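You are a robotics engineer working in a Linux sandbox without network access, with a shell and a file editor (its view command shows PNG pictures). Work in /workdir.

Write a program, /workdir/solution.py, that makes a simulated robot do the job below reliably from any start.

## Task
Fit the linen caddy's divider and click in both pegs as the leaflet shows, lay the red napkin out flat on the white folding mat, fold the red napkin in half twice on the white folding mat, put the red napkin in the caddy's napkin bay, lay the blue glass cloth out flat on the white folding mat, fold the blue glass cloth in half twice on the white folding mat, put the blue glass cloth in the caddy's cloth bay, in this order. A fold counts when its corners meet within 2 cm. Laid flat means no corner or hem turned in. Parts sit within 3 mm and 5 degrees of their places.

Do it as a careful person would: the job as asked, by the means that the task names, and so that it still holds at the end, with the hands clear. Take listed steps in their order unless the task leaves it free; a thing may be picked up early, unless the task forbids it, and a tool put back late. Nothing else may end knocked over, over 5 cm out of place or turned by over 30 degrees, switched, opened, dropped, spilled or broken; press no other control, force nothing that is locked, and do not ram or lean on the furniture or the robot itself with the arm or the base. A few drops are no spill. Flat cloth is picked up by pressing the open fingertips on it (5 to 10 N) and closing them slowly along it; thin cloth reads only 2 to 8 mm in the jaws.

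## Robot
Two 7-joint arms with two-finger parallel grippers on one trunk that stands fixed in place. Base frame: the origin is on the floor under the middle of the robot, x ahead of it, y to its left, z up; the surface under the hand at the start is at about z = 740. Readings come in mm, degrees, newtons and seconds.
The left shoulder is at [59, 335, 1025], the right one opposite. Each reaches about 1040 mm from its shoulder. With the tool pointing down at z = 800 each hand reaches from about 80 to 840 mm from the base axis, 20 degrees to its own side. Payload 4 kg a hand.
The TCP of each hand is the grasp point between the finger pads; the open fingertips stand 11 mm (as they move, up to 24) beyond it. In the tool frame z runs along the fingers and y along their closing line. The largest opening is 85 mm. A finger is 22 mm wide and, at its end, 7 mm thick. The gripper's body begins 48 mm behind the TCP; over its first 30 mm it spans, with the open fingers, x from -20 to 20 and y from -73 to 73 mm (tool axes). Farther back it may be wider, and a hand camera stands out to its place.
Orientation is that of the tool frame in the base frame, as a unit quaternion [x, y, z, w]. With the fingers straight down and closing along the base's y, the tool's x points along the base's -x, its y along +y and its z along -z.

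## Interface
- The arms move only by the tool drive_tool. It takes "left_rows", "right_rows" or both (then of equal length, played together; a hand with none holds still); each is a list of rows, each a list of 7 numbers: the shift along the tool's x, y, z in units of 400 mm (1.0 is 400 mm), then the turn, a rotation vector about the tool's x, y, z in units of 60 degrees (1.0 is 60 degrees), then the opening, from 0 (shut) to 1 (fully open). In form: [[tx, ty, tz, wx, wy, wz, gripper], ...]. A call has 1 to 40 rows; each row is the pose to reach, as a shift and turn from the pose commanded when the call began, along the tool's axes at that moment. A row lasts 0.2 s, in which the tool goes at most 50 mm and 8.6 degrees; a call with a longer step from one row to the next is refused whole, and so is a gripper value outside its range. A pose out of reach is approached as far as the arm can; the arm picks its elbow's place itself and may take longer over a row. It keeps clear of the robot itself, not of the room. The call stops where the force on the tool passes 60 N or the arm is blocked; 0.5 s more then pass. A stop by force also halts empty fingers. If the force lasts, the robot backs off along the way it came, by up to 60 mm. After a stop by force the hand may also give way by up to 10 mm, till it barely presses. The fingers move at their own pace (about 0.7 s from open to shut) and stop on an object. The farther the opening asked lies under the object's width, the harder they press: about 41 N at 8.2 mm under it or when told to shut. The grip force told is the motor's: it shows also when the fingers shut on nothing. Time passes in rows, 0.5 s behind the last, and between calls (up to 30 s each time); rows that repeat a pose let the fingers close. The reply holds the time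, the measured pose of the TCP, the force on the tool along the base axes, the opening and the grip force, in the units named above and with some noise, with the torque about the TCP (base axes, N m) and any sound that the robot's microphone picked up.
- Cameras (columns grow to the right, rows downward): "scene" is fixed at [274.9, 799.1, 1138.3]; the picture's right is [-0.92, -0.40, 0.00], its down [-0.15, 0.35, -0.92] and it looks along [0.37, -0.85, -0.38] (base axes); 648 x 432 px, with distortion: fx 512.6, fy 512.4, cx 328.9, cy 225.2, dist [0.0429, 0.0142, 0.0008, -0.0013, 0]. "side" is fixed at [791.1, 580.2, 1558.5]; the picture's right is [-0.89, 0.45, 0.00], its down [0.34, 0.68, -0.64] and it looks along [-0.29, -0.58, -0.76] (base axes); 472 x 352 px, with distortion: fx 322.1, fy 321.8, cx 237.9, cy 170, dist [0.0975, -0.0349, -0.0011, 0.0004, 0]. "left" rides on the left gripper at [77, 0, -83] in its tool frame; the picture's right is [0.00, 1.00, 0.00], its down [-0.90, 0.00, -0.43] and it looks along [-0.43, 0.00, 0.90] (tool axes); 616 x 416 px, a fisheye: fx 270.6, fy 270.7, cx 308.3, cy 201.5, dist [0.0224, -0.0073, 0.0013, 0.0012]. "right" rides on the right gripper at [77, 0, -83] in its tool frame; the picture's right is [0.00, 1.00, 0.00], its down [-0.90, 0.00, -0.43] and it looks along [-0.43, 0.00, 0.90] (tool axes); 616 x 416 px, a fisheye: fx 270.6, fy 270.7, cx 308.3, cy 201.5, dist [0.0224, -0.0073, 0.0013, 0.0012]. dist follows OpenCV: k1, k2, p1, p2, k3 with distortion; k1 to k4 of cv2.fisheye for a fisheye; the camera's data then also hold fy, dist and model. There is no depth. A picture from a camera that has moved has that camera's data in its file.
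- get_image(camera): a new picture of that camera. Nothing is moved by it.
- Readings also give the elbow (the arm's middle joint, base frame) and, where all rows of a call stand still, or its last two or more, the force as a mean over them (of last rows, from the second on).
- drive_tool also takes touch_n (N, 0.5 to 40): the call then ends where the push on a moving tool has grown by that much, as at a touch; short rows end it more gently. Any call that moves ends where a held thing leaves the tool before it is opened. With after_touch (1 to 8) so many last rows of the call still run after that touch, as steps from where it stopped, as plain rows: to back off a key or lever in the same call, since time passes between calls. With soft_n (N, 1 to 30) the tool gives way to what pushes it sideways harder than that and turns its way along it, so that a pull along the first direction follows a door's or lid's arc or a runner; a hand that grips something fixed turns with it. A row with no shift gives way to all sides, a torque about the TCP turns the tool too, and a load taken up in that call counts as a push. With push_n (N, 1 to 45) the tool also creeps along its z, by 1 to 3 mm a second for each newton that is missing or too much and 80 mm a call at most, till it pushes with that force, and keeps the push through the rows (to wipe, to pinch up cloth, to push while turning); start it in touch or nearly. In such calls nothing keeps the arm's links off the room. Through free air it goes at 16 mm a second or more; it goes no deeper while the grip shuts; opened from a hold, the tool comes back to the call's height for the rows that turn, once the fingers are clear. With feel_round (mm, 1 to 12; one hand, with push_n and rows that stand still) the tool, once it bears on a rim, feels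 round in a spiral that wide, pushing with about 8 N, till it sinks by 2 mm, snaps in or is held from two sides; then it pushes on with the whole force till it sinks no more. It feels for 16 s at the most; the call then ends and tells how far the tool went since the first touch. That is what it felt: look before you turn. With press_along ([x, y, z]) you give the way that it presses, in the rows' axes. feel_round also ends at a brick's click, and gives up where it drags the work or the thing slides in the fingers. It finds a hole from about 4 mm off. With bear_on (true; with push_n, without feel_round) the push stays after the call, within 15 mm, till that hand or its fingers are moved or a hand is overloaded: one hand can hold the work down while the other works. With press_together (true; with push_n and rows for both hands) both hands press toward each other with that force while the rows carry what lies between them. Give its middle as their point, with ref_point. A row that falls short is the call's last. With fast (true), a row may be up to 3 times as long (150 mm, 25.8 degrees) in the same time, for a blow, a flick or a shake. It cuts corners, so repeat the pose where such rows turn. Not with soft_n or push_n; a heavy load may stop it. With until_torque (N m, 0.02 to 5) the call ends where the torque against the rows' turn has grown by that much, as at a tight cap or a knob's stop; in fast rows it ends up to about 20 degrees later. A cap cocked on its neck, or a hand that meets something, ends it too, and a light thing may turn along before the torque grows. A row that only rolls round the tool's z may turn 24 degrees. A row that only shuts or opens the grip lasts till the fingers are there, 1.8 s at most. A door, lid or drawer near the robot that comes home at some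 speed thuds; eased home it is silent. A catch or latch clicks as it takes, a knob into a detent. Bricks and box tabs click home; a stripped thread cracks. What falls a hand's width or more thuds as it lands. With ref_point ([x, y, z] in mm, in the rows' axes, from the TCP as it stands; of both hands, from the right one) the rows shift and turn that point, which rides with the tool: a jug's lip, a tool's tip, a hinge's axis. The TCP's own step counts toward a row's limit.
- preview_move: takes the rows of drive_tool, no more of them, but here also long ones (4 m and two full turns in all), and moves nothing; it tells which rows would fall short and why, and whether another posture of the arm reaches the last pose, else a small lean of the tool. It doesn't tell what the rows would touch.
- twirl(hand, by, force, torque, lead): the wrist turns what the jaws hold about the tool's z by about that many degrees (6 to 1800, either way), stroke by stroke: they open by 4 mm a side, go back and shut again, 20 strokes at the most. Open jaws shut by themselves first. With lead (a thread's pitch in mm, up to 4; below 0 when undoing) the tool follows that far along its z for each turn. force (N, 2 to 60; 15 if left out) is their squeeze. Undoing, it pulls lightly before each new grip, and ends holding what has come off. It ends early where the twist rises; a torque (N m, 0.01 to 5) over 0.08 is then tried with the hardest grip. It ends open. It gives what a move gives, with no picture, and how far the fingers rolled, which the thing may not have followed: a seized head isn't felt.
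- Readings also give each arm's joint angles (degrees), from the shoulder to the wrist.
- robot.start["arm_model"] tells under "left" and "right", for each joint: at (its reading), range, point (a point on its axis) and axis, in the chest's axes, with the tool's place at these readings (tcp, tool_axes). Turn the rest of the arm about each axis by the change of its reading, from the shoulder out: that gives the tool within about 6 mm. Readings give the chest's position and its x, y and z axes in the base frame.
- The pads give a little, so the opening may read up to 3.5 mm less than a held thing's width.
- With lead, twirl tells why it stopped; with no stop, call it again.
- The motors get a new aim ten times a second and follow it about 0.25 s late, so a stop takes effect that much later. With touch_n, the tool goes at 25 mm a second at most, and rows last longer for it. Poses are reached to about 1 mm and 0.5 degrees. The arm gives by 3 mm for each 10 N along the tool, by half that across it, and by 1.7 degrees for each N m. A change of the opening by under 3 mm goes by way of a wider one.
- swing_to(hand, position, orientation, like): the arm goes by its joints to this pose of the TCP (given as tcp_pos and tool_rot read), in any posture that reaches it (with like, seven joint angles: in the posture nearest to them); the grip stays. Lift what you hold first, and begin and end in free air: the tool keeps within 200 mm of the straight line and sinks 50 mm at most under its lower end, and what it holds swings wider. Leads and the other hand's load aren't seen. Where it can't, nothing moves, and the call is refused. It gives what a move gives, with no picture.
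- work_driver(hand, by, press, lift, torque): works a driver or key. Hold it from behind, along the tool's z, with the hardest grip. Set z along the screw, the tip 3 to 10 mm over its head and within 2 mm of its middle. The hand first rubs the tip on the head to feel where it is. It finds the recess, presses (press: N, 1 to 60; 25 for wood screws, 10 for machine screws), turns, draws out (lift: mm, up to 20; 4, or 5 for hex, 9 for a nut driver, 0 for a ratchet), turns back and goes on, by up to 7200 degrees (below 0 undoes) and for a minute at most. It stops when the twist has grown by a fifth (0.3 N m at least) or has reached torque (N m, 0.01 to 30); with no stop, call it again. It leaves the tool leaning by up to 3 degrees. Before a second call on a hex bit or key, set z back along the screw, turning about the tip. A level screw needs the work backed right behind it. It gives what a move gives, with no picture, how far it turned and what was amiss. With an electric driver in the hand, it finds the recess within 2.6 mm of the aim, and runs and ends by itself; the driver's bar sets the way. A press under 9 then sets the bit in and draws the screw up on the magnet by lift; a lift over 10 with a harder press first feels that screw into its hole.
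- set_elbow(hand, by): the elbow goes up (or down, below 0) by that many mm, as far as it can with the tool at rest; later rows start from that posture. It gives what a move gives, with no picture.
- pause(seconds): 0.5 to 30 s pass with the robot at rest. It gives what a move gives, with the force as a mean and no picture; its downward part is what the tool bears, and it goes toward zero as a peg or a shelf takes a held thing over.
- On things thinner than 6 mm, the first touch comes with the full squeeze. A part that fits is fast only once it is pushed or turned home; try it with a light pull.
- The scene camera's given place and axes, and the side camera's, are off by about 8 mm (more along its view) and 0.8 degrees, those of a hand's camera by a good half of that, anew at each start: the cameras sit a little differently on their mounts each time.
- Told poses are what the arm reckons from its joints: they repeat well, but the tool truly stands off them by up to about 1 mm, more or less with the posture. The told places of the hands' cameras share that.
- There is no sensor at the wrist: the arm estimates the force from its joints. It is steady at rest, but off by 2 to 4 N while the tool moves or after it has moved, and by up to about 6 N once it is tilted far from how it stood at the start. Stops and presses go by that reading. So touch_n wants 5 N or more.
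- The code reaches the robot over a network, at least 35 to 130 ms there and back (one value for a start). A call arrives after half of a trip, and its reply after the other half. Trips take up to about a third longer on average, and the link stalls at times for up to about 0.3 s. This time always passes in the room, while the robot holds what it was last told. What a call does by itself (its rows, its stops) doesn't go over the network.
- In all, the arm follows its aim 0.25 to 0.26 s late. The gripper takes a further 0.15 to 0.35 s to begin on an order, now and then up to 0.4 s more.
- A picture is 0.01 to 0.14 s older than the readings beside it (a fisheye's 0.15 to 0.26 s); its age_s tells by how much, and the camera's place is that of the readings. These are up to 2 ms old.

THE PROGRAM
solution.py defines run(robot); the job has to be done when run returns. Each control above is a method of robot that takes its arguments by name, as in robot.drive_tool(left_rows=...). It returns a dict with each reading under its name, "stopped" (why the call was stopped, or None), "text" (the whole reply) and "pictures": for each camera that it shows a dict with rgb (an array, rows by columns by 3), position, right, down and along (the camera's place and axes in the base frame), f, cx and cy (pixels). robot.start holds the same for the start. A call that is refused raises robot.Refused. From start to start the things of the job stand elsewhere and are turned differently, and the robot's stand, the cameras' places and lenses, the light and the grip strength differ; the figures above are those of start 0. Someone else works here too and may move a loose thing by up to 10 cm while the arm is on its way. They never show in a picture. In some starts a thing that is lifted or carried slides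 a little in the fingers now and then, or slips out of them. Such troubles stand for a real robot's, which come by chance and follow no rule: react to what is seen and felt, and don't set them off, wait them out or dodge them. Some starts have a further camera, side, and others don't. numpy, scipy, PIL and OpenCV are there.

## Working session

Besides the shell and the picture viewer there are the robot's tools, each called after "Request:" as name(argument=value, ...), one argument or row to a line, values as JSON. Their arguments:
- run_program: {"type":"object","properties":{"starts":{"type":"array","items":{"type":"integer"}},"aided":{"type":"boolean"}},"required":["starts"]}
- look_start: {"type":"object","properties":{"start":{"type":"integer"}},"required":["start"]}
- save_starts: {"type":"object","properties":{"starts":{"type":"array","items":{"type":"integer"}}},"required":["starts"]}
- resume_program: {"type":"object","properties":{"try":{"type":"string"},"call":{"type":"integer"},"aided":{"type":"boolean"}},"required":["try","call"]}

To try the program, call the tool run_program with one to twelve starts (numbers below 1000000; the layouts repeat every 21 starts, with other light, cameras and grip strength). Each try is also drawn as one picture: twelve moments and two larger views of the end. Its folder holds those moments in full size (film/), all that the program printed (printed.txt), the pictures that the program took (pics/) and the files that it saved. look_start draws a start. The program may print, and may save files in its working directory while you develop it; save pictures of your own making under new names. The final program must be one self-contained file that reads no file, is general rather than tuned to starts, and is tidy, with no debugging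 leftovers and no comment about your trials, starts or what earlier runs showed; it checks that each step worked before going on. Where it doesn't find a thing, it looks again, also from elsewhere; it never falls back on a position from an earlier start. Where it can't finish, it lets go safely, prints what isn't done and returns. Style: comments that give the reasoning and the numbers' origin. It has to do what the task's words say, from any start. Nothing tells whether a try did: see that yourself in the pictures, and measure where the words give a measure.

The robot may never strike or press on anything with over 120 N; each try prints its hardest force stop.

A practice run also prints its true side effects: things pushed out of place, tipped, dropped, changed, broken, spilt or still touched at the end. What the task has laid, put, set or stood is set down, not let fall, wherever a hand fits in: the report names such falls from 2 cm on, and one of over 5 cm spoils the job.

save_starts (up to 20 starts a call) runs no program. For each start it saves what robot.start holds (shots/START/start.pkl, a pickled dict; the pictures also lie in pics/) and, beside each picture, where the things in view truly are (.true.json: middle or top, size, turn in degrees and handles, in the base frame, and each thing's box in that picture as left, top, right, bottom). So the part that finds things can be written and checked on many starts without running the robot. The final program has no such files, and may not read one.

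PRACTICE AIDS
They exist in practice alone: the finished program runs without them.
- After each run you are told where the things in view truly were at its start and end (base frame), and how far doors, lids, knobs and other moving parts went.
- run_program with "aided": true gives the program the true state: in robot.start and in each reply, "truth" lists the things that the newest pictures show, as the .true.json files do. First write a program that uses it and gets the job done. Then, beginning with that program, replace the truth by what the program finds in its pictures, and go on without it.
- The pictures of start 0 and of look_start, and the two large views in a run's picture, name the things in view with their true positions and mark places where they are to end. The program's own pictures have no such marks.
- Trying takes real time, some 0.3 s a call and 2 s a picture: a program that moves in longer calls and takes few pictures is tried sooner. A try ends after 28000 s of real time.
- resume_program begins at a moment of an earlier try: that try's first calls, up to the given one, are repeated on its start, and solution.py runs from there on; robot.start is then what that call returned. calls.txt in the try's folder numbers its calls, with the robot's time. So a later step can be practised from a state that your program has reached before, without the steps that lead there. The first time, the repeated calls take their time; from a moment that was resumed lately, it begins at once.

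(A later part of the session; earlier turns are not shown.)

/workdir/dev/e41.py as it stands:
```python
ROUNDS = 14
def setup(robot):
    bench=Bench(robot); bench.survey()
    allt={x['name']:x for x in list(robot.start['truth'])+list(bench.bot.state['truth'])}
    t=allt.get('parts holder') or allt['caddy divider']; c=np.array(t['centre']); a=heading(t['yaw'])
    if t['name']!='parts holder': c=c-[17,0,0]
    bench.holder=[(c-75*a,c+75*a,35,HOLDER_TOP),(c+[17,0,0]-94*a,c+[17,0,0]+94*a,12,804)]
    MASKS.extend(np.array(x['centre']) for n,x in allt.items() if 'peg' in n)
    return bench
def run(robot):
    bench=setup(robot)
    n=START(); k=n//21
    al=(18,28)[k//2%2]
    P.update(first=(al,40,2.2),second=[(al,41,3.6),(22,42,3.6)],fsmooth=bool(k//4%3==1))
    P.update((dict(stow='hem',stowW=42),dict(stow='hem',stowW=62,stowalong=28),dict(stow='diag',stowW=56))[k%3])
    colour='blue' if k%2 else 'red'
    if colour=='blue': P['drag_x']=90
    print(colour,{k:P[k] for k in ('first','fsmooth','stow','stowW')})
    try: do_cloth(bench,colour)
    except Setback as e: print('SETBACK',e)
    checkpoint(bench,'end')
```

Request:
run_program(
  starts=[1262,1284,1310,1336,1364,1383,1389,1415,1441,1469,1476,1504],
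  aided=true,
)

```text
start 1262: the program ran to its end; ended at 301 s after 120 calls; force stops 0; side effects: none; picture: runs/050_start1262/film.png
truly, at the start (base frame, mm): caddy divider middle [738.0, -37.0, 779.0], turned -89.0 degrees; red marker peg middle [790.0, 111.0, 754.0], turned -141.0 degrees; blue marker peg middle [710.0, 89.0, 754.0], turned 102.0 degrees; red napkin middle [448.0, -328.0, 759.0], its own corners [[470.0, -340.0, 741.0], [373.0, -248.0, 741.0], [367.0, -292.0, 741.0], [442.0, -376.0, 741.0]], 25% lying open; white folding mat top [498.0, -35.0, 742.0], turned 90.0 degrees; caddy's napkin bay top [439.0, 253.0, 744.0], turned 90.0 degrees; blue glass cloth middle [591.0, -462.0, 762.0], its own corners [[521.0, -461.0, 743.0], [561.0, -524.0, 741.0], [643.0, -514.0, 741.0], [577.0, -440.0, 741.0]], 23% lying open; caddy's cloth bay top [635.0, 253.0, 744.0], turned 90.0 degrees; linen caddy middle [537.0, 266.0, 760.0], turned 0.0 degrees
truly, at the end (base frame, mm): caddy divider middle [738.0, -37.0, 779.0], turned -89.0 degrees; red marker peg middle [790.0, 111.0, 754.0], turned -141.0 degrees; blue marker peg middle [710.0, 89.0, 754.0], turned 102.0 degrees; red napkin middle [406.0, 183.0, 764.0], its own corners [[493.0, 335.0, 756.0], [381.0, 137.0, 750.0], [503.0, 134.0, 764.0], [304.0, 211.0, 744.0]], 32% lying open; white folding mat top [498.0, -35.0, 742.0], turned 90.0 degrees; caddy's napkin bay top [439.0, 253.0, 744.0], turned 90.0 degrees; blue glass cloth middle [591.0, -462.0, 762.0], its own corners [[521.0, -461.0, 743.0], [561.0, -524.0, 741.0], [643.0, -514.0, 741.0], [577.0, -440.0, 741.0]], 23% lying open; caddy's cloth bay top [635.0, 253.0, 744.0], turned 90.0 degrees; linen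 caddy middle [537.0, 266.0, 760.0], turned 0.0 degrees; descaler carton middle [439.0, 540.0, 749.0], turned -4.0 degrees; test strip case middle [564.0, 545.0, 748.0], turned 5.0 degrees
truly, parts that move: brown mailer right inner wall turns from 90 (shut) to 0 (open) degrees: 0 at the start, 0 to 0 on the way, 0 at the end; brown mailer right wall top turns from 90 (shut) to 0 (open) degrees: 0 at the start, 0 to 0 on the way, 0 at the end; brown mailer right outer wall turns from 90 (shut) to 0 (open) degrees: -0 at the start, -0 to -0 on the way, -0 at the end; brown mailer right back ear turns from 90 (shut) to 0 (open) degrees: 0 at the start, 0 to 0 on the way, 0 at the end; brown mailer right front ear turns from 90 (shut) to 0 (open) degrees: -0 at the start, -0 to -0 on the way, -0 at the end

start 1284: the program ran to its end; ended at 424 s after 177 calls; force stops 0; side effects: none; picture: runs/050_start1284/film.png
truly, at the start (base frame, mm): caddy divider middle [685.0, -76.0, 779.0], turned -94.0 degrees; red marker peg middle [747.0, -62.0, 754.0], turned 161.0 degrees; blue marker peg middle [669.0, 115.0, 754.0], turned 66.0 degrees; red napkin middle [398.0, -328.0, 759.0], its own corners [[420.0, -340.0, 741.0], [323.0, -248.0, 741.0], [317.0, -292.0, 741.0], [392.0, -376.0, 741.0]], 25% lying open; white folding mat top [448.0, -35.0, 742.0], turned 90.0 degrees; caddy's napkin bay top [389.0, 253.0, 744.0], turned 90.0 degrees; blue glass cloth middle [541.0, -462.0, 762.0], its own corners [[471.0, -461.0, 743.0], [511.0, -524.0, 741.0], [593.0, -514.0, 741.0], [527.0, -440.0, 741.0]], 23% lying open; caddy's cloth bay top [585.0, 253.0, 744.0], turned 90.0 degrees; test strip case middle [514.0, 545.0, 748.0], turned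 5.0 degrees; descaler carton middle [389.0, 540.0, 749.0], turned -4.0 degrees; brown mailer right inner wall middle [412.0, 652.0, 741.0], turned to 0.0 degrees (shut 90.0, open 0.0); brown mailer right wall top middle [412.0, 689.0, 741.0], turned to 0.0 degrees (shut 90.0, open 0.0); brown mailer right outer wall middle [412.0, 727.0, 741.0], turned to -0.0 degrees (shut 90.0, open 0.0); brown mailer right back ear middle [499.0, 741.0, 741.0], turned to 0.0 degrees (shut 90.0, open 0.0); brown mailer right front ear middle [325.0, 741.0, 741.0], turned to -0.0 degrees (shut 90.0, open 0.0); brown mailer right lid wing middle [587.0, 748.0, 741.0], turned to 0.0 degrees (shut 90.0, open 0.0)
truly, at the end (base frame, mm): caddy divider middle [685.0, -76.0, 779.0], turned -94.0 degrees; red marker peg middle [747.0, -62.0, 754.0], turned 161.0 degrees; blue marker peg middle [669.0, 115.0, 754.0], turned 66.0 degrees; red napkin middle [398.0, -328.0, 759.0], its own corners [[420.0, -340.0, 741.0], [322.0, -249.0, 741.0], [317.0, -292.0, 741.0], [392.0, -376.0, 741.0]], 26% lying open; white folding mat top [448.0, -35.0, 742.0], turned 90.0 degrees; caddy's napkin bay top [389.0, 253.0, 744.0], turned 90.0 degrees; blue glass cloth middle [585.0, 282.0, 756.0], its own corners [[495.0, 343.0, 747.0], [516.0, 347.0, 745.0], [513.0, 293.0, 745.0], [630.0, 232.0, 769.0]], 24% lying open; caddy's cloth bay top [585.0, 253.0, 744.0], turned 90.0 degrees; linen caddy middle [487.0, 266.0, 760.0], turned 0.0 degrees; test strip case middle [514.0, 545.0, 748.0], turned 5.0 degrees; descaler carton middle [389.0, 540.0, 749.0], turned -4.0 degrees
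truly, parts that move: brown mailer right inner wall turns from 90 (shut) to 0 (open) degrees: 0 at the start, 0 to 0 on the way, 0 at the end; brown mailer right wall top turns from 90 (shut) to 0 (open) degrees: 0 at the start, 0 to 0 on the way, 0 at the end; brown mailer right outer wall turns from 90 (shut) to 0 (open) degrees: -0 at the start, -0 to -0 on the way, -0 at the end; brown mailer right back ear turns from 90 (shut) to 0 (open) degrees: 0 at the start, 0 to 0 on the way, 0 at the end; brown mailer right front ear turns from 90 (shut) to 0 (open) degrees: -0 at the start, -0 to -0 on the way, -0 at the end; brown mailer right lid wing turns from 90 (shut) to 0 (open) degrees: 0 at the start, 0 to 0 on the way, 0 at the end

start 1310: the program ran to its end; ended at 340 s after 166 calls; force stops 0; side effects: none; picture: runs/050_start1310/film.png
truly, at the start (base frame, mm): caddy divider middle [718.0, -97.0, 779.0], turned -89.0 degrees; red marker peg middle [721.0, -231.0, 754.0], turned 170.0 degrees; blue marker peg middle [798.0, -93.0, 754.0], turned -102.0 degrees; red napkin middle [448.0, -378.0, 759.0], its own corners [[470.0, -390.0, 741.0], [372.0, -298.0, 741.0], [367.0, -342.0, 741.0], [442.0, -427.0, 741.0]], 25% lying open; white folding mat top [497.0, -85.0, 742.0], turned 90.0 degrees; caddy's napkin bay top [439.0, 203.0, 744.0], turned 90.0 degrees; blue glass cloth middle [591.0, -512.0, 762.0], its own corners [[521.0, -511.0, 743.0], [560.0, -574.0, 741.0], [642.0, -564.0, 741.0], [577.0, -490.0, 741.0]], 23% lying open; caddy's cloth bay top [635.0, 203.0, 744.0], turned 90.0 degrees; linen caddy middle [537.0, 215.0, 760.0], turned 0.0 degrees; parts holder middle [701.0, -97.0, 754.0], turned -89.0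 degrees; leaflet middle [940.0, 2.0, 873.0], turned -91.0 degrees
truly, at the end (base frame, mm): caddy divider middle [718.0, -97.0, 779.0], turned -89.0 degrees; red marker peg middle [721.0, -231.0, 754.0], turned 170.0 degrees; blue marker peg middle [798.0, -93.0, 754.0], turned -102.0 degrees; red napkin middle [465.0, -127.0, 754.0], its own corners [[440.0, -96.0, 744.0], [432.0, 15.0, 753.0], [578.0, -81.0, 743.0], [463.0, -320.0, 746.0]], 40% lying open; white folding mat top [497.0, -85.0, 742.0], turned 90.0 degrees; caddy's napkin bay top [440.0, 203.0, 744.0], turned 90.0 degrees; blue glass cloth middle [591.0, -512.0, 762.0], its own corners [[521.0, -511.0, 743.0], [560.0, -574.0, 741.0], [642.0, -564.0, 741.0], [577.0, -490.0, 741.0]], 23% lying open; caddy's cloth bay top [636.0, 203.0, 744.0], turned 90.0 degrees; descaler carton middle [439.0, 490.0, 749.0], turned -4.0 degrees; brown mailer right inner wall middle [462.0, 602.0, 741.0], turned to 0.0 degrees (shut 90.0, open 0.0); test strip case middle [564.0, 495.0, 748.0], turned 5.0 degrees; brown mailer right wall top middle [462.0, 639.0, 741.0], turned to 0.0 degrees (shut 90.0, open 0.0); brown mailer right outer wall middle [462.0, 677.0, 741.0], turned to -0.0 degrees (shut 90.0, open 0.0); brown mailer right back ear middle [549.0, 691.0, 741.0], turned to 0.0 degrees (shut 90.0, open 0.0); brown mailer right front ear middle [375.0, 691.0, 741.0], turned to -0.0 degrees (shut 90.0, open 0.0); brown mailer right lid wing middle [637.0, 697.0, 741.0], turned to 0.0 degrees (shut 90.0, open 0.0)
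truly, parts that move: brown mailer right inner wall turns from 90 (shut) to 0 (open) degrees: 0 at the start, 0 to 0 on the way, 0 at the end; brown mailer right wall top turns from 90 (shut) to 0 (open) degrees: 0 at the start, 0 to 0 on the way, 0 at the end; brown mailer right outer wall turns from 90 (shut) to 0 (open) degrees: -0 at the start, -0 to -0 on the way, -0 at the end; brown mailer right back ear turns from 90 (shut) to 0 (open) degrees: 0 at the start, 0 to 0 on the way, 0 at the end; brown mailer right front ear turns from 90 (shut) to 0 (open) degrees: -0 at the start, -0 to -0 on the way, -0 at the end; brown mailer right lid wing turns from 90 (shut) to 0 (open) degrees: 0 at the start, 0 to 0 on the way, 0 at the end

start 1336: the program ran to its end; ended at 417 s after 183 calls; force stops 0; side effects: none; picture: runs/050_start1336/film.png
truly, at the start (base frame, mm): caddy divider middle [687.0, -114.0, 779.0], turned -94.0 degrees; red marker peg middle [701.0, -278.0, 754.0], turned -161.0 degrees; blue marker peg middle [741.0, -220.0, 754.0], turned 173.0 degrees; red napkin middle [398.0, -428.0, 759.0], its own corners [[420.0, -440.0, 741.0], [323.0, -348.0, 741.0], [317.0, -392.0, 741.0], [392.0, -476.0, 741.0]], 25% lying open; white folding mat top [448.0, -135.0, 742.0], turned 90.0 degrees; caddy's napkin bay top [389.0, 153.0, 744.0], turned 90.0 degrees; blue glass cloth middle [541.0, -562.0, 762.0], its own corners [[471.0, -561.0, 743.0], [511.0, -624.0, 741.0], [593.0, -614.0, 741.0], [527.0, -540.0, 741.0]], 23% lying open; caddy's cloth bay top [585.0, 153.0, 744.0], turned 90.0 degrees; parts holder middle [670.0, -112.0, 754.0], turned -94.0 degrees; linen caddy middle [487.0, 166.0, 760.0], turned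 0.0 degrees; leaflet middle [885.0, -145.0, 873.0], turned -89.0 degrees
truly, at the end (base frame, mm): caddy divider middle [687.0, -114.0, 779.0], turned -94.0 degrees; red marker peg middle [701.0, -278.0, 754.0], turned -161.0 degrees; blue marker peg middle [741.0, -220.0, 754.0], turned 173.0 degrees; red napkin middle [398.0, -428.0, 759.0], its own corners [[420.0, -440.0, 741.0], [322.0, -349.0, 741.0], [317.0, -392.0, 741.0], [392.0, -476.0, 741.0]], 26% lying open; white folding mat top [448.0, -135.0, 742.0], turned 90.0 degrees; caddy's napkin bay top [389.0, 153.0, 744.0], turned 90.0 degrees; blue glass cloth middle [590.0, 132.0, 759.0], its own corners [[513.0, 206.0, 748.0], [523.0, 226.0, 759.0], [518.0, 212.0, 751.0], [570.0, 104.0, 745.0]], 25% lying open; caddy's cloth bay top [585.0, 153.0, 744.0], turned 90.0 degrees; linen caddy middle [487.0, 166.0, 760.0], turned 0.0 degrees; test strip case middle [514.0, 445.0, 748.0], turned 5.0 degrees; descaler carton middle [389.0, 440.0, 749.0], turned -4.0 degrees; parts holder middle [670.0, -112.0, 754.0], turned -94.0 degrees
truly, parts that move: brown mailer right inner wall turns from 90 (shut) to 0 (open) degrees: 0 at the start, 0 to 0 on the way, 0 at the end; brown mailer right wall top turns from 90 (shut) to 0 (open) degrees: 0 at the start, 0 to 0 on the way, 0 at the end; brown mailer right outer wall turns from 90 (shut) to 0 (open) degrees: -0 at the start, -0 to -0 on the way, -0 at the end; brown mailer right back ear turns from 90 (shut) to 0 (open) degrees: 0 at the start, 0 to 0 on the way, 0 at the end; brown mailer right lid wing turns from 90 (shut) to 0 (open) degrees: 0 at the start, 0 to 0 on the way, 0 at the end; brown mailer right front ear turns from 90 (shut) to 0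 (open) degrees: -0 at the start, -0 to -0 on the way, -0 at the end

start 1364: the program ran to its end; ended at 350 s after 148 calls; force stops 0; side effects: none; picture: runs/050_start1364/film.png
truly, at the start (base frame, mm): caddy divider middle [718.0, -83.0, 779.0], turned -90.0 degrees; red marker peg middle [772.0, -58.0, 754.0], turned -129.0 degrees; blue marker peg middle [729.0, -262.0, 754.0], turned -54.0 degrees; red napkin middle [448.0, -428.0, 759.0], its own corners [[470.0, -440.0, 741.0], [373.0, -348.0, 741.0], [367.0, -392.0, 741.0], [442.0, -476.0, 741.0]], 25% lying open; white folding mat top [498.0, -135.0, 742.0], turned 90.0 degrees; caddy's napkin bay top [439.0, 153.0, 744.0], turned 90.0 degrees; blue glass cloth middle [591.0, -562.0, 762.0], its own corners [[521.0, -561.0, 743.0], [561.0, -624.0, 741.0], [643.0, -614.0, 741.0], [577.0, -540.0, 741.0]], 23% lying open; caddy's cloth bay top [635.0, 153.0, 744.0], turned 90.0 degrees; linen caddy middle [537.0, 166.0, 760.0], turned 0.0 degrees; parts holder middle [701.0, -83.0, 754.0], turned -90.0 degrees
truly, at the end (base frame, mm): caddy divider middle [725.0, -83.0, 779.0], turned -94.0 degrees; red marker peg middle [772.0, -58.0, 754.0], turned -129.0 degrees; blue marker peg middle [729.0, -262.0, 754.0], turned -54.0 degrees; red napkin middle [430.0, 164.0, 752.0], its own corners [[497.0, 212.0, 747.0], [476.0, 231.0, 751.0], [507.0, 229.0, 761.0], [518.0, 212.0, 748.0]], 25% lying open; white folding mat top [498.0, -135.0, 742.0], turned 90.0 degrees; caddy's napkin bay top [439.0, 153.0, 744.0], turned 90.0 degrees; blue glass cloth middle [591.0, -562.0, 762.0], its own corners [[521.0, -561.0, 743.0], [561.0, -624.0, 741.0], [643.0, -614.0, 741.0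], [577.0, -540.0, 741.0]], 23% lying open; caddy's cloth bay top [635.0, 153.0, 744.0], turned 90.0 degrees; linen caddy middle [537.0, 166.0, 760.0], turned 0.0 degrees; descaler carton middle [439.0, 440.0, 749.0], turned -4.0 degrees; test strip case middle [564.0, 445.0, 748.0], turned 5.0 degrees
truly, parts that move: brown mailer right inner wall turns from 90 (shut) to 0 (open) degrees: 0 at the start, 0 to 0 on the way, 0 at the end; brown mailer right wall top turns from 90 (shut) to 0 (open) degrees: 0 at the start, 0 to 0 on the way, 0 at the end; brown mailer right outer wall turns from 90 (shut) to 0 (open) degrees: -0 at the start, -0 to -0 on the way, -0 at the end; brown mailer right back ear turns from 90 (shut) to 0 (open) degrees: 0 at the start, 0 to 0 on the way, 0 at the end; brown mailer right front ear turns from 90 (shut) to 0 (open) degrees: -0 at the start, -0 to -0 on the way, -0 at the end; brown mailer right lid wing turns from 90 (shut) to 0 (open) degrees: 0 at the start, 0 to 0 on the way, 0 at the end; brown mailer back wall turns from 90 (shut) to 0 (open) degrees: -0 at the start, -0 to -0 on the way, -0 at the end; brown mailer lid turns from 90 (shut) to 0 (open) degrees: -0 at the start, -0 to -0 on the way, -0 at the end

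start 1383: the program ran to its end; ended at 384 s after 166 calls; force stops 0; side effects: none; picture: runs/050_start1383/film.png
truly, at the start (base frame, mm): caddy divider middle [725.0, -35.0, 779.0], turned -90.0 degrees; red marker peg middle [755.0, -163.0, 754.0], turned 36.0 degrees; blue marker peg middle [746.0, 119.0, 754.0], turned -7.0 degrees; red napkin middle [448.0, -328.0, 759.0], its own corners [[470.0, -340.0, 741.0], [373.0, -248.0, 741.0], [367.0, -292.0, 741.0], [442.0, -376.0, 741.0]], 25% lying open; white folding mat top [498.0, -35.0, 742.0], turned 90.0 degrees; caddy's napkin bay top [439.0, 253.0, 744.0], turned 90.0 degrees; blue glass cloth middle [591.0, -462.0, 762.0], its own corners [[521.0, -461.0, 743.0], [561.0, -524.0, 741.0], [643.0, -514.0, 741.0], [577.0, -440.0, 741.0]], 23% lying open; caddy's cloth bay top [635.0, 253.0, 744.0], turned 90.0 degrees; linen caddy middle [537.0, 266.0, 760.0], turned 0.0 degrees
truly, at the end (base frame, mm): caddy divider middle [725.0, -35.0, 779.0], turned -90.0 degrees; red marker peg middle [755.0, -163.0, 754.0], turned 36.0 degrees; blue marker peg middle [746.0, 119.0, 754.0], turned -7.0 degrees; red napkin middle [448.0, -328.0, 759.0], its own corners [[470.0, -340.0, 741.0], [372.0, -249.0, 741.0], [367.0, -292.0, 741.0], [442.0, -376.0, 741.0]], 26% lying open; white folding mat top [498.0, -35.0, 742.0], turned 90.0 degrees; caddy's napkin bay top [449.0, 261.0, 744.0], turned 94.0 degrees; blue glass cloth middle [575.0, 62.0, 746.0], its own corners [[670.0, -132.0, 754.0], [673.0, 118.0, 743.0], [417.0, 142.0, 741.0], [660.0, 155.0, 741.0]], 52% lying open; caddy's cloth bay top [645.0, 274.0, 744.0], turned 94.0 degrees; descaler carton middle [439.0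, 540.0, 749.0], turned -4.0 degrees; test strip case middle [564.0, 545.0, 748.0], turned 5.0 degrees; brown mailer right inner wall middle [462.0, 652.0, 741.0], turned to 0.0 degrees (shut 90.0, open 0.0); brown mailer right wall top middle [462.0, 689.0, 741.0], turned to 0.0 degrees (shut 90.0, open 0.0); brown mailer right outer wall middle [462.0, 727.0, 741.0], turned to -0.0 degrees (shut 90.0, open 0.0); brown mailer right back ear middle [549.0, 741.0, 741.0], turned to 0.0 degrees (shut 90.0, open 0.0); brown mailer right front ear middle [375.0, 741.0, 741.0], turned to -0.0 degrees (shut 90.0, open 0.0); linen caddy middle [546.0, 280.0, 760.0], turned 4.0 degrees
truly, parts that move: brown mailer right inner wall turns from 90 (shut) to 0 (open) degrees: 0 at the start, 0 to 0 on the way, 0 at the end; brown mailer right wall top turns from 90 (shut) to 0 (open) degrees: 0 at the start, 0 to 0 on the way, 0 at the end; brown mailer right outer wall turns from 90 (shut) to 0 (open) degrees: -0 at the start, -0 to -0 on the way, -0 at the end; brown mailer right back ear turns from 90 (shut) to 0 (open) degrees: 0 at the start, 0 to 0 on the way, 0 at the end; brown mailer right front ear turns from 90 (shut) to 0 (open) degrees: -0 at the start, -0 to -0 on the way, -0 at the end

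start 1389: the program ran to its end; ended at 319 s after 134 calls; force stops 0; side effects: table napkin is still touched; picture: runs/050_start1389/film.png
truly, at the start (base frame, mm): caddy divider middle [685.0, -76.0, 779.0], turned -94.0 degrees; red marker peg middle [747.0, -62.0, 754.0], turned 161.0 degrees; blue marker peg middle [669.0, 115.0, 754.0], turned 66.0 degrees; red napkin middle [398.0, -328.0, 759.0], its own corners [[420.0, -340.0, 741.0], [323.0, -248.0, 741.0], [317.0, -292.0, 741.0], [392.0, -376.0, 741.0]], 25% lying open; white folding mat top [448.0, -35.0, 742.0], turned 90.0 degrees; caddy's napkin bay top [389.0, 253.0, 744.0], turned 90.0 degrees; blue glass cloth middle [541.0, -462.0, 762.0], its own corners [[471.0, -461.0, 743.0], [511.0, -524.0, 741.0], [593.0, -514.0, 741.0], [527.0, -440.0, 741.0]], 23% lying open; caddy's cloth bay top [585.0, 253.0, 744.0], turned 90.0 degrees; linen caddy middle [487.0, 266.0, 760.0], turned 0.0 degrees; parts holder middle [668.0, -74.0, 754.0], turned -94.0 degrees; leaflet middle [884.0, -2.0, 873.0], turned -89.0 degrees
truly, at the end (base frame, mm): caddy divider middle [685.0, -76.0, 779.0], turned -94.0 degrees; red marker peg middle [747.0, -62.0, 754.0], turned 161.0 degrees; blue marker peg middle [669.0, 115.0, 754.0], turned 66.0 degrees; red napkin middle [406.0, 228.0, 763.0], its own corners [[388.0, 214.0, 745.0], [406.0, 274.0, 774.0], [375.0, 129.0, 766.0], [348.0, 127.0, 743.0]], 32% lying open; white folding mat top [448.0, -35.0, 742.0], turned 90.0 degrees; caddy's napkin bay top [375.0, 246.0, 744.0], turned 91.0 degrees; blue glass cloth middle [541.0, -462.0, 762.0], its own corners [[471.0, -461.0, 743.0], [511.0, -524.0, 741.0], [593.0, -514.0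, 741.0], [527.0, -440.0, 741.0]], 23% lying open; caddy's cloth bay top [571.0, 250.0, 744.0], turned 91.0 degrees; linen caddy middle [473.0, 261.0, 760.0], turned 1.0 degrees; descaler carton middle [389.0, 540.0, 749.0], turned -4.0 degrees; test strip case middle [514.0, 545.0, 748.0], turned 5.0 degrees; parts holder middle [668.0, -74.0, 754.0], turned -94.0 degrees; brown mailer right inner wall middle [412.0, 652.0, 741.0], turned to 0.0 degrees (shut 90.0, open 0.0)
truly, parts that move: brown mailer right inner wall turns from 90 (shut) to 0 (open) degrees: 0 at the start, 0 to 0 on the way, 0 at the end; brown mailer right wall top turns from 90 (shut) to 0 (open) degrees: 0 at the start, 0 to 0 on the way, 0 at the end; brown mailer right outer wall turns from 90 (shut) to 0 (open) degrees: -0 at the start, -0 to -0 on the way, -0 at the end; brown mailer right back ear turns from 90 (shut) to 0 (open) degrees: 0 at the start, 0 to 0 on the way, 0 at the end; brown mailer right lid wing turns from 90 (shut) to 0 (open) degrees: 0 at the start, 0 to 0 on the way, 0 at the end; brown mailer right front ear turns from 90 (shut) to 0 (open) degrees: -0 at the start, -0 to -0 on the way, -0 at the end

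start 1415: the program ran to its end; ended at 338 s after 145 calls; force stops 3, the hardest at 68 N; side effects: none; picture: runs/050_start1415/film.png
truly, at the start (base frame, mm): caddy divider middle [718.0, -97.0, 779.0], turned -89.0 degrees; red marker peg middle [721.0, -231.0, 754.0], turned 170.0 degrees; blue marker peg middle [798.0, -93.0, 754.0], turned -102.0 degrees; red napkin middle [448.0, -378.0, 759.0], its own corners [[470.0, -390.0, 741.0], [372.0, -298.0, 741.0], [367.0, -342.0, 741.0], [442.0, -427.0, 741.0]], 25% lying open; white folding mat top [497.0, -85.0, 742.0], turned 90.0 degrees; caddy's napkin bay top [439.0, 203.0, 744.0], turned 90.0 degrees; blue glass cloth middle [591.0, -512.0, 762.0], its own corners [[521.0, -511.0, 743.0], [560.0, -574.0, 741.0], [642.0, -564.0, 741.0], [577.0, -490.0, 741.0]], 23% lying open; caddy's cloth bay top [635.0, 203.0, 744.0], turned 90.0 degrees; linen caddy middle [537.0, 215.0, 760.0], turned 0.0 degrees; parts holder middle [701.0, -97.0, 754.0], turned -89.0 degrees
truly, at the end (base frame, mm): caddy divider middle [721.0, -97.0, 779.0], turned -89.0 degrees; red marker peg middle [721.0, -231.0, 754.0], turned 170.0 degrees; blue marker peg middle [798.0, -93.0, 754.0], turned -102.0 degrees; red napkin middle [460.0, -383.0, 753.0], its own corners [[476.0, -396.0, 741.0], [396.0, -293.0, 741.0], [360.0, -343.0, 741.0], [442.0, -427.0, 740.0]], 27% lying open; white folding mat top [497.0, -85.0, 742.0], turned 90.0 degrees; caddy's napkin bay top [442.0, 205.0, 744.0], turned 91.0 degrees; blue glass cloth middle [548.0, -127.0, 750.0], its own corners [[415.0, -36.0, 750.0], [610.0, 39.0, 748.0], [474.0, -169.0, 743.0], [578.0, -203.0, 743.0]], 43% lying open; caddy's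 cloth bay top [638.0, 208.0, 744.0], turned 91.0 degrees; descaler carton middle [439.0, 490.0, 749.0], turned -4.0 degrees; brown mailer right inner wall middle [462.0, 602.0, 741.0], turned to 0.0 degrees (shut 90.0, open 0.0); test strip case middle [564.0, 495.0, 748.0], turned 5.0 degrees; brown mailer right wall top middle [462.0, 639.0, 741.0], turned to 0.0 degrees (shut 90.0, open 0.0); brown mailer right outer wall middle [462.0, 677.0, 741.0], turned to -0.0 degrees (shut 90.0, open 0.0); brown mailer right back ear middle [549.0, 691.0, 741.0], turned to 0.0 degrees (shut 90.0, open 0.0); brown mailer right front ear middle [375.0, 691.0, 741.0], turned to -0.0 degrees (shut 90.0, open 0.0); brown mailer right lid wing middle [637.0, 697.0, 741.0], turned to 0.0 degrees (shut 90.0, open 0.0)
truly, parts that move: brown mailer right inner wall turns from 90 (shut) to 0 (open) degrees: 0 at the start, 0 to 0 on the way, 0 at the end; brown mailer right wall top turns from 90 (shut) to 0 (open) degrees: 0 at the start, 0 to 0 on the way, 0 at the end; brown mailer right outer wall turns from 90 (shut) to 0 (open) degrees: -0 at the start, -0 to -0 on the way, -0 at the end; brown mailer right back ear turns from 90 (shut) to 0 (open) degrees: 0 at the start, 0 to 0 on the way, 0 at the end; brown mailer right front ear turns from 90 (shut) to 0 (open) degrees: -0 at the start, -0 to -0 on the way, -0 at the end; brown mailer right lid wing turns from 90 (shut) to 0 (open) degrees: 0 at the start, 0 to 0 on the way, 0 at the end

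start 1441: the program ran to its end; ended at 310 s after 124 calls; force stops 0; side effects: none; picture: runs/050_start1441/film.png
truly, at the start (base frame, mm): caddy divider middle [687.0, -114.0, 779.0], turned -94.0 degrees; red marker peg middle [701.0, -278.0, 754.0], turned -161.0 degrees; blue marker peg middle [740.0, -220.0, 754.0], turned 172.0 degrees; red napkin middle [398.0, -428.0, 759.0], its own corners [[420.0, -440.0, 741.0], [322.0, -348.0, 741.0], [317.0, -392.0, 741.0], [392.0, -477.0, 741.0]], 25% lying open; white folding mat top [447.0, -135.0, 742.0], turned 90.0 degrees; caddy's napkin bay top [389.0, 153.0, 744.0], turned 90.0 degrees; blue glass cloth middle [541.0, -562.0, 762.0], its own corners [[471.0, -561.0, 743.0], [510.0, -624.0, 741.0], [592.0, -614.0, 741.0], [527.0, -540.0, 741.0]], 23% lying open; caddy's cloth bay top [585.0, 153.0, 744.0], turned 90.0 degrees; linen caddy middle [487.0, 165.0, 760.0], turned 0.0 degrees; parts holder middle [670.0, -113.0, 754.0], turned -94.0 degrees
truly, at the end (base frame, mm): caddy divider middle [687.0, -114.0, 779.0], turned -94.0 degrees; red marker peg middle [701.0, -278.0, 754.0], turned -161.0 degrees; blue marker peg middle [740.0, -220.0, 754.0], turned 172.0 degrees; red napkin middle [363.0, 102.0, 760.0], its own corners [[475.0, 223.0, 772.0], [453.0, 214.0, 745.0], [288.0, 47.0, 741.0], [327.0, 11.0, 760.0]], 31% lying open; white folding mat top [447.0, -135.0, 742.0], turned 90.0 degrees; caddy's napkin bay top [390.0, 153.0, 744.0], turned 90.0 degrees; blue glass cloth middle [541.0, -562.0, 762.0], its own corners [[471.0, -561.0, 743.0], [510.0, -624.0, 741.0], [592.0, -614.0, 741.0], [527.0, -540.0, 741.0]], 23% lying open; caddy's cloth bay top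 [586.0, 153.0, 744.0], turned 90.0 degrees; linen caddy middle [488.0, 166.0, 760.0], turned 0.0 degrees; descaler carton middle [389.0, 440.0, 749.0], turned -4.0 degrees; test strip case middle [514.0, 445.0, 748.0], turned 5.0 degrees
truly, parts that move: brown mailer right inner wall turns from 90 (shut) to 0 (open) degrees: 0 at the start, 0 to 0 on the way, 0 at the end; brown mailer right wall top turns from 90 (shut) to 0 (open) degrees: 0 at the start, 0 to 0 on the way, 0 at the end; brown mailer right outer wall turns from 90 (shut) to 0 (open) degrees: -0 at the start, -0 to -0 on the way, -0 at the end; brown mailer right back ear turns from 90 (shut) to 0 (open) degrees: 0 at the start, 0 to 0 on the way, 0 at the end; brown mailer right lid wing turns from 90 (shut) to 0 (open) degrees: 0 at the start, 0 to 0 on the way, 0 at the end; brown mailer right front ear turns from 90 (shut) to 0 (open) degrees: -0 at the start, -0 to -0 on the way, -0 at the end; brown mailer front wall turns from 90 (shut) to 0 (open) degrees: 0 at the start, 0 to 0 on the way, 0 at the end; brown mailer tuck flap turns from 90 (shut) to 0 (open) degrees: -0 at the start, -0 to -0 on the way, -0 at the end

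start 1469: the program ran to its end; ended at 448 s after 163 calls; force stops 0; side effects: none; picture: runs/050_start1469/film.png
truly, at the start (base frame, mm): caddy divider middle [718.0, -83.0, 779.0], turned -90.0 degrees; red marker peg middle [772.0, -58.0, 754.0], turned -129.0 degrees; blue marker peg middle [729.0, -262.0, 754.0], turned -54.0 degrees; red napkin middle [448.0, -428.0, 759.0], its own corners [[470.0, -440.0, 741.0], [373.0, -348.0, 741.0], [367.0, -392.0, 741.0], [442.0, -476.0, 741.0]], 25% lying open; white folding mat top [498.0, -135.0, 742.0], turned 90.0 degrees; caddy's napkin bay top [439.0, 153.0, 744.0], turned 90.0 degrees; blue glass cloth middle [591.0, -562.0, 762.0], its own corners [[521.0, -561.0, 743.0], [561.0, -624.0, 741.0], [643.0, -614.0, 741.0], [577.0, -540.0, 741.0]], 23% lying open; caddy's cloth bay top [635.0, 153.0, 744.0], turned 90.0 degrees; linen caddy middle [537.0, 166.0, 760.0], turned 0.0 degrees
truly, at the end (base frame, mm): caddy divider middle [722.0, -83.0, 779.0], turned -92.0 degrees; red marker peg middle [772.0, -58.0, 754.0], turned -129.0 degrees; blue marker peg middle [729.0, -262.0, 754.0], turned -54.0 degrees; red napkin middle [448.0, -428.0, 759.0], its own corners [[470.0, -440.0, 741.0], [373.0, -348.0, 741.0], [367.0, -392.0, 741.0], [442.0, -476.0, 741.0]], 25% lying open; white folding mat top [498.0, -135.0, 742.0], turned 90.0 degrees; caddy's napkin bay top [440.0, 144.0, 744.0], turned 89.0 degrees; blue glass cloth middle [594.0, -40.0, 748.0], its own corners [[661.0, 19.0, 746.0], [656.0, 40.0, 746.0], [664.0, 30.0, 746.0], [642.0, -8.0, 743.0]], 27% lying open; caddy's cloth bay top [636.0, 140.0, 744.0], turned 89.0 degrees; brown mailer right inner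 wall middle [462.0, 552.0, 741.0], turned to 0.0 degrees (shut 90.0, open 0.0); brown mailer right wall top middle [462.0, 589.0, 741.0], turned to 0.0 degrees (shut 90.0, open 0.0); descaler carton middle [439.0, 440.0, 749.0], turned -4.0 degrees; brown mailer right outer wall middle [462.0, 627.0, 741.0], turned to -0.0 degrees (shut 90.0, open 0.0); test strip case middle [564.0, 445.0, 748.0], turned 5.0 degrees; brown mailer right back ear middle [549.0, 641.0, 741.0], turned to 0.0 degrees (shut 90.0, open 0.0); brown mailer right front ear middle [375.0, 641.0, 741.0], turned to -0.0 degrees (shut 90.0, open 0.0); brown mailer right lid wing middle [637.0, 648.0, 741.0], turned to 0.0 degrees (shut 90.0, open 0.0)
truly, parts that move: brown mailer right inner wall turns from 90 (shut) to 0 (open) degrees: 0 at the start, 0 to 0 on the way, 0 at the end; brown mailer right wall top turns from 90 (shut) to 0 (open) degrees: 0 at the start, 0 to 0 on the way, 0 at the end; brown mailer right outer wall turns from 90 (shut) to 0 (open) degrees: -0 at the start, -0 to -0 on the way, -0 at the end; brown mailer right back ear turns from 90 (shut) to 0 (open) degrees: 0 at the start, 0 to 0 on the way, 0 at the end; brown mailer right front ear turns from 90 (shut) to 0 (open) degrees: -0 at the start, -0 to -0 on the way, -0 at the end; brown mailer right lid wing turns from 90 (shut) to 0 (open) degrees: 0 at the start, 0 to 0 on the way, 0 at the end

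start 1476: the program ran to its end; ended at 371 s after 153 calls; force stops 0; side effects: none; picture: runs/050_start1476/film.png
truly, at the start (base frame, mm): caddy divider middle [720.0, -19.0, 779.0], turned -89.0 degrees; red marker peg middle [789.0, 12.0, 754.0], turned 161.0 degrees; blue marker peg middle [796.0, -65.0, 754.0], turned -132.0 degrees; red napkin middle [448.0, -328.0, 759.0], its own corners [[470.0, -340.0, 741.0], [373.0, -248.0, 741.0], [367.0, -292.0, 741.0], [442.0, -376.0, 741.0]], 25% lying open; white folding mat top [498.0, -35.0, 742.0], turned 90.0 degrees; caddy's napkin bay top [439.0, 253.0, 744.0], turned 90.0 degrees; blue glass cloth middle [591.0, -462.0, 762.0], its own corners [[521.0, -461.0, 743.0], [561.0, -524.0, 741.0], [643.0, -514.0, 741.0], [577.0, -440.0, 741.0]], 23% lying open; caddy's cloth bay top [635.0, 253.0, 744.0], turned 90.0 degrees; linen caddy middle [537.0, 266.0, 760.0], turned 0.0 degrees; parts holder middle [703.0, -19.0, 754.0], turned -89.0 degrees
truly, at the end (base frame, mm): caddy divider middle [720.0, -19.0, 779.0], turned -89.0 degrees; red marker peg middle [789.0, 12.0, 754.0], turned 161.0 degrees; blue marker peg middle [796.0, -65.0, 754.0], turned -132.0 degrees; red napkin middle [439.0, 236.0, 754.0], its own corners [[368.0, 330.0, 745.0], [384.0, 289.0, 745.0], [389.0, 307.0, 749.0], [490.0, 161.0, 757.0]], 22% lying open; white folding mat top [498.0, -35.0, 742.0], turned 90.0 degrees; caddy's napkin bay top [439.0, 253.0, 744.0], turned 90.0 degrees; blue glass cloth middle [591.0, -462.0, 762.0], its own corners [[521.0, -461.0, 743.0], [561.0, -524.0, 741.0], [643.0, -514.0, 741.0], [577.0, -440.0, 741.0]], 23% lying open; caddy's cloth bay top [635.0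, 253.0, 744.0], turned 90.0 degrees; linen caddy middle [537.0, 266.0, 760.0], turned 0.0 degrees; descaler carton middle [439.0, 540.0, 749.0], turned -4.0 degrees; test strip case middle [564.0, 545.0, 748.0], turned 5.0 degrees
truly, parts that move: brown mailer right inner wall turns from 90 (shut) to 0 (open) degrees: 0 at the start, 0 to 0 on the way, 0 at the end; brown mailer right wall top turns from 90 (shut) to 0 (open) degrees: 0 at the start, 0 to 0 on the way, 0 at the end; brown mailer right outer wall turns from 90 (shut) to 0 (open) degrees: -0 at the start, -0 to -0 on the way, -0 at the end; brown mailer right back ear turns from 90 (shut) to 0 (open) degrees: 0 at the start, 0 to 0 on the way, 0 at the end; brown mailer right front ear turns from 90 (shut) to 0 (open) degrees: -0 at the start, -0 to -0 on the way, -0 at the end

start 1504: the program ran to its end; ended at 301 s after 117 calls; force stops 0; side effects: none; picture: runs/050_start1504/film.png
truly, at the start (base frame, mm): caddy divider middle [687.0, -114.0, 779.0], turned -94.0 degrees; red marker peg middle [701.0, -278.0, 754.0], turned -161.0 degrees; blue marker peg middle [741.0, -220.0, 754.0], turned 173.0 degrees; red napkin middle [398.0, -428.0, 759.0], its own corners [[420.0, -440.0, 741.0], [323.0, -348.0, 741.0], [317.0, -392.0, 741.0], [392.0, -476.0, 741.0]], 25% lying open; white folding mat top [448.0, -135.0, 742.0], turned 90.0 degrees; caddy's napkin bay top [389.0, 153.0, 744.0], turned 90.0 degrees; blue glass cloth middle [541.0, -562.0, 762.0], its own corners [[471.0, -561.0, 743.0], [511.0, -624.0, 741.0], [593.0, -614.0, 741.0], [527.0, -540.0, 741.0]], 23% lying open; caddy's cloth bay top [585.0, 153.0, 744.0], turned 90.0 degrees;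 linen caddy middle [487.0, 166.0, 760.0], turned 0.0 degrees; parts holder middle [670.0, -112.0, 754.0], turned -94.0 degrees
truly, at the end (base frame, mm): caddy divider middle [687.0, -114.0, 779.0], turned -94.0 degrees; red marker peg middle [701.0, -278.0, 754.0], turned -161.0 degrees; blue marker peg middle [741.0, -220.0, 754.0], turned 173.0 degrees; red napkin middle [398.0, -428.0, 759.0], its own corners [[420.0, -440.0, 741.0], [322.0, -348.0, 741.0], [317.0, -392.0, 741.0], [392.0, -476.0, 741.0]], 26% lying open; white folding mat top [448.0, -135.0, 742.0], turned 90.0 degrees; caddy's napkin bay top [389.0, 153.0, 744.0], turned 90.0 degrees; blue glass cloth middle [581.0, 106.0, 762.0], its own corners [[492.0, 192.0, 777.0], [515.0, 206.0, 745.0], [621.0, -22.0, 746.0], [601.0, -1.0, 751.0]], 31% lying open; caddy's cloth bay top [585.0, 153.0, 744.0], turned 90.0 degrees; linen caddy middle [487.0, 166.0, 760.0], turned 0.0 degrees; test strip case middle [514.0, 445.0, 748.0], turned 5.0 degrees; descaler carton middle [389.0, 440.0, 749.0], turned -4.0 degrees; parts holder middle [670.0, -112.0, 754.0], turned -94.0 degrees
truly, parts that move: brown mailer right inner wall turns from 90 (shut) to 0 (open) degrees: 0 at the start, 0 to 0 on the way, 0 at the end; brown mailer right wall top turns from 90 (shut) to 0 (open) degrees: 0 at the start, 0 to 0 on the way, 0 at the end; brown mailer right outer wall turns from 90 (shut) to 0 (open) degrees: -0 at the start, -0 to -0 on the way, -0 at the end; brown mailer right back ear turns from 90 (shut) to 0 (open) degrees: 0 at the start, 0 to 0 on the way, 0 at the end; brown mailer right lid wing turns from 90 (shut) to 0 (open) degrees: 0 at the start, 0 to 0 on the way, 0 at the end; brown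 mailer right front ear turns from 90 (shut) to 0 (open) degrees: -0 at the start, -0 to -0 on the way, -0 at the end; brown mailer back wall turns from 90 (shut) to 0 (open) degrees: -0 at the start, -0 to -0 on the way, -0 at the end
```

```bash
cd /workdir; ls; ls runs | tail -15; wc -l src/*.py dev/devhead.py dev/e41.py
```

```text
__pycache__
dev
log.txt
pics
runs
shots
solution.py
src
src_v1
src_v2
src_v3
src_v4
src_v5
src_v6
start0
view
049_start1217
049_start1224
049_start1252
050_start1262
050_start1284
050_start1310
050_start1336
050_start1364
050_start1383
050_start1389
050_start1415
050_start1441
050_start1469
050_start1476
050_start1504
   118 src/10_geometry.py
   366 src/20_motion.py
   168 src/30_eyes.py
   183 src/40_find.py
    84 src/50_bench.py
   193 src/60_parts.py
   104 src/70_outline.py
   265 src/75_hands.py
   250 src/80_cloth.py
   170 src/85_fold.py
   166 dev/devhead.py
    21 dev/e41.py
  2088 total
```

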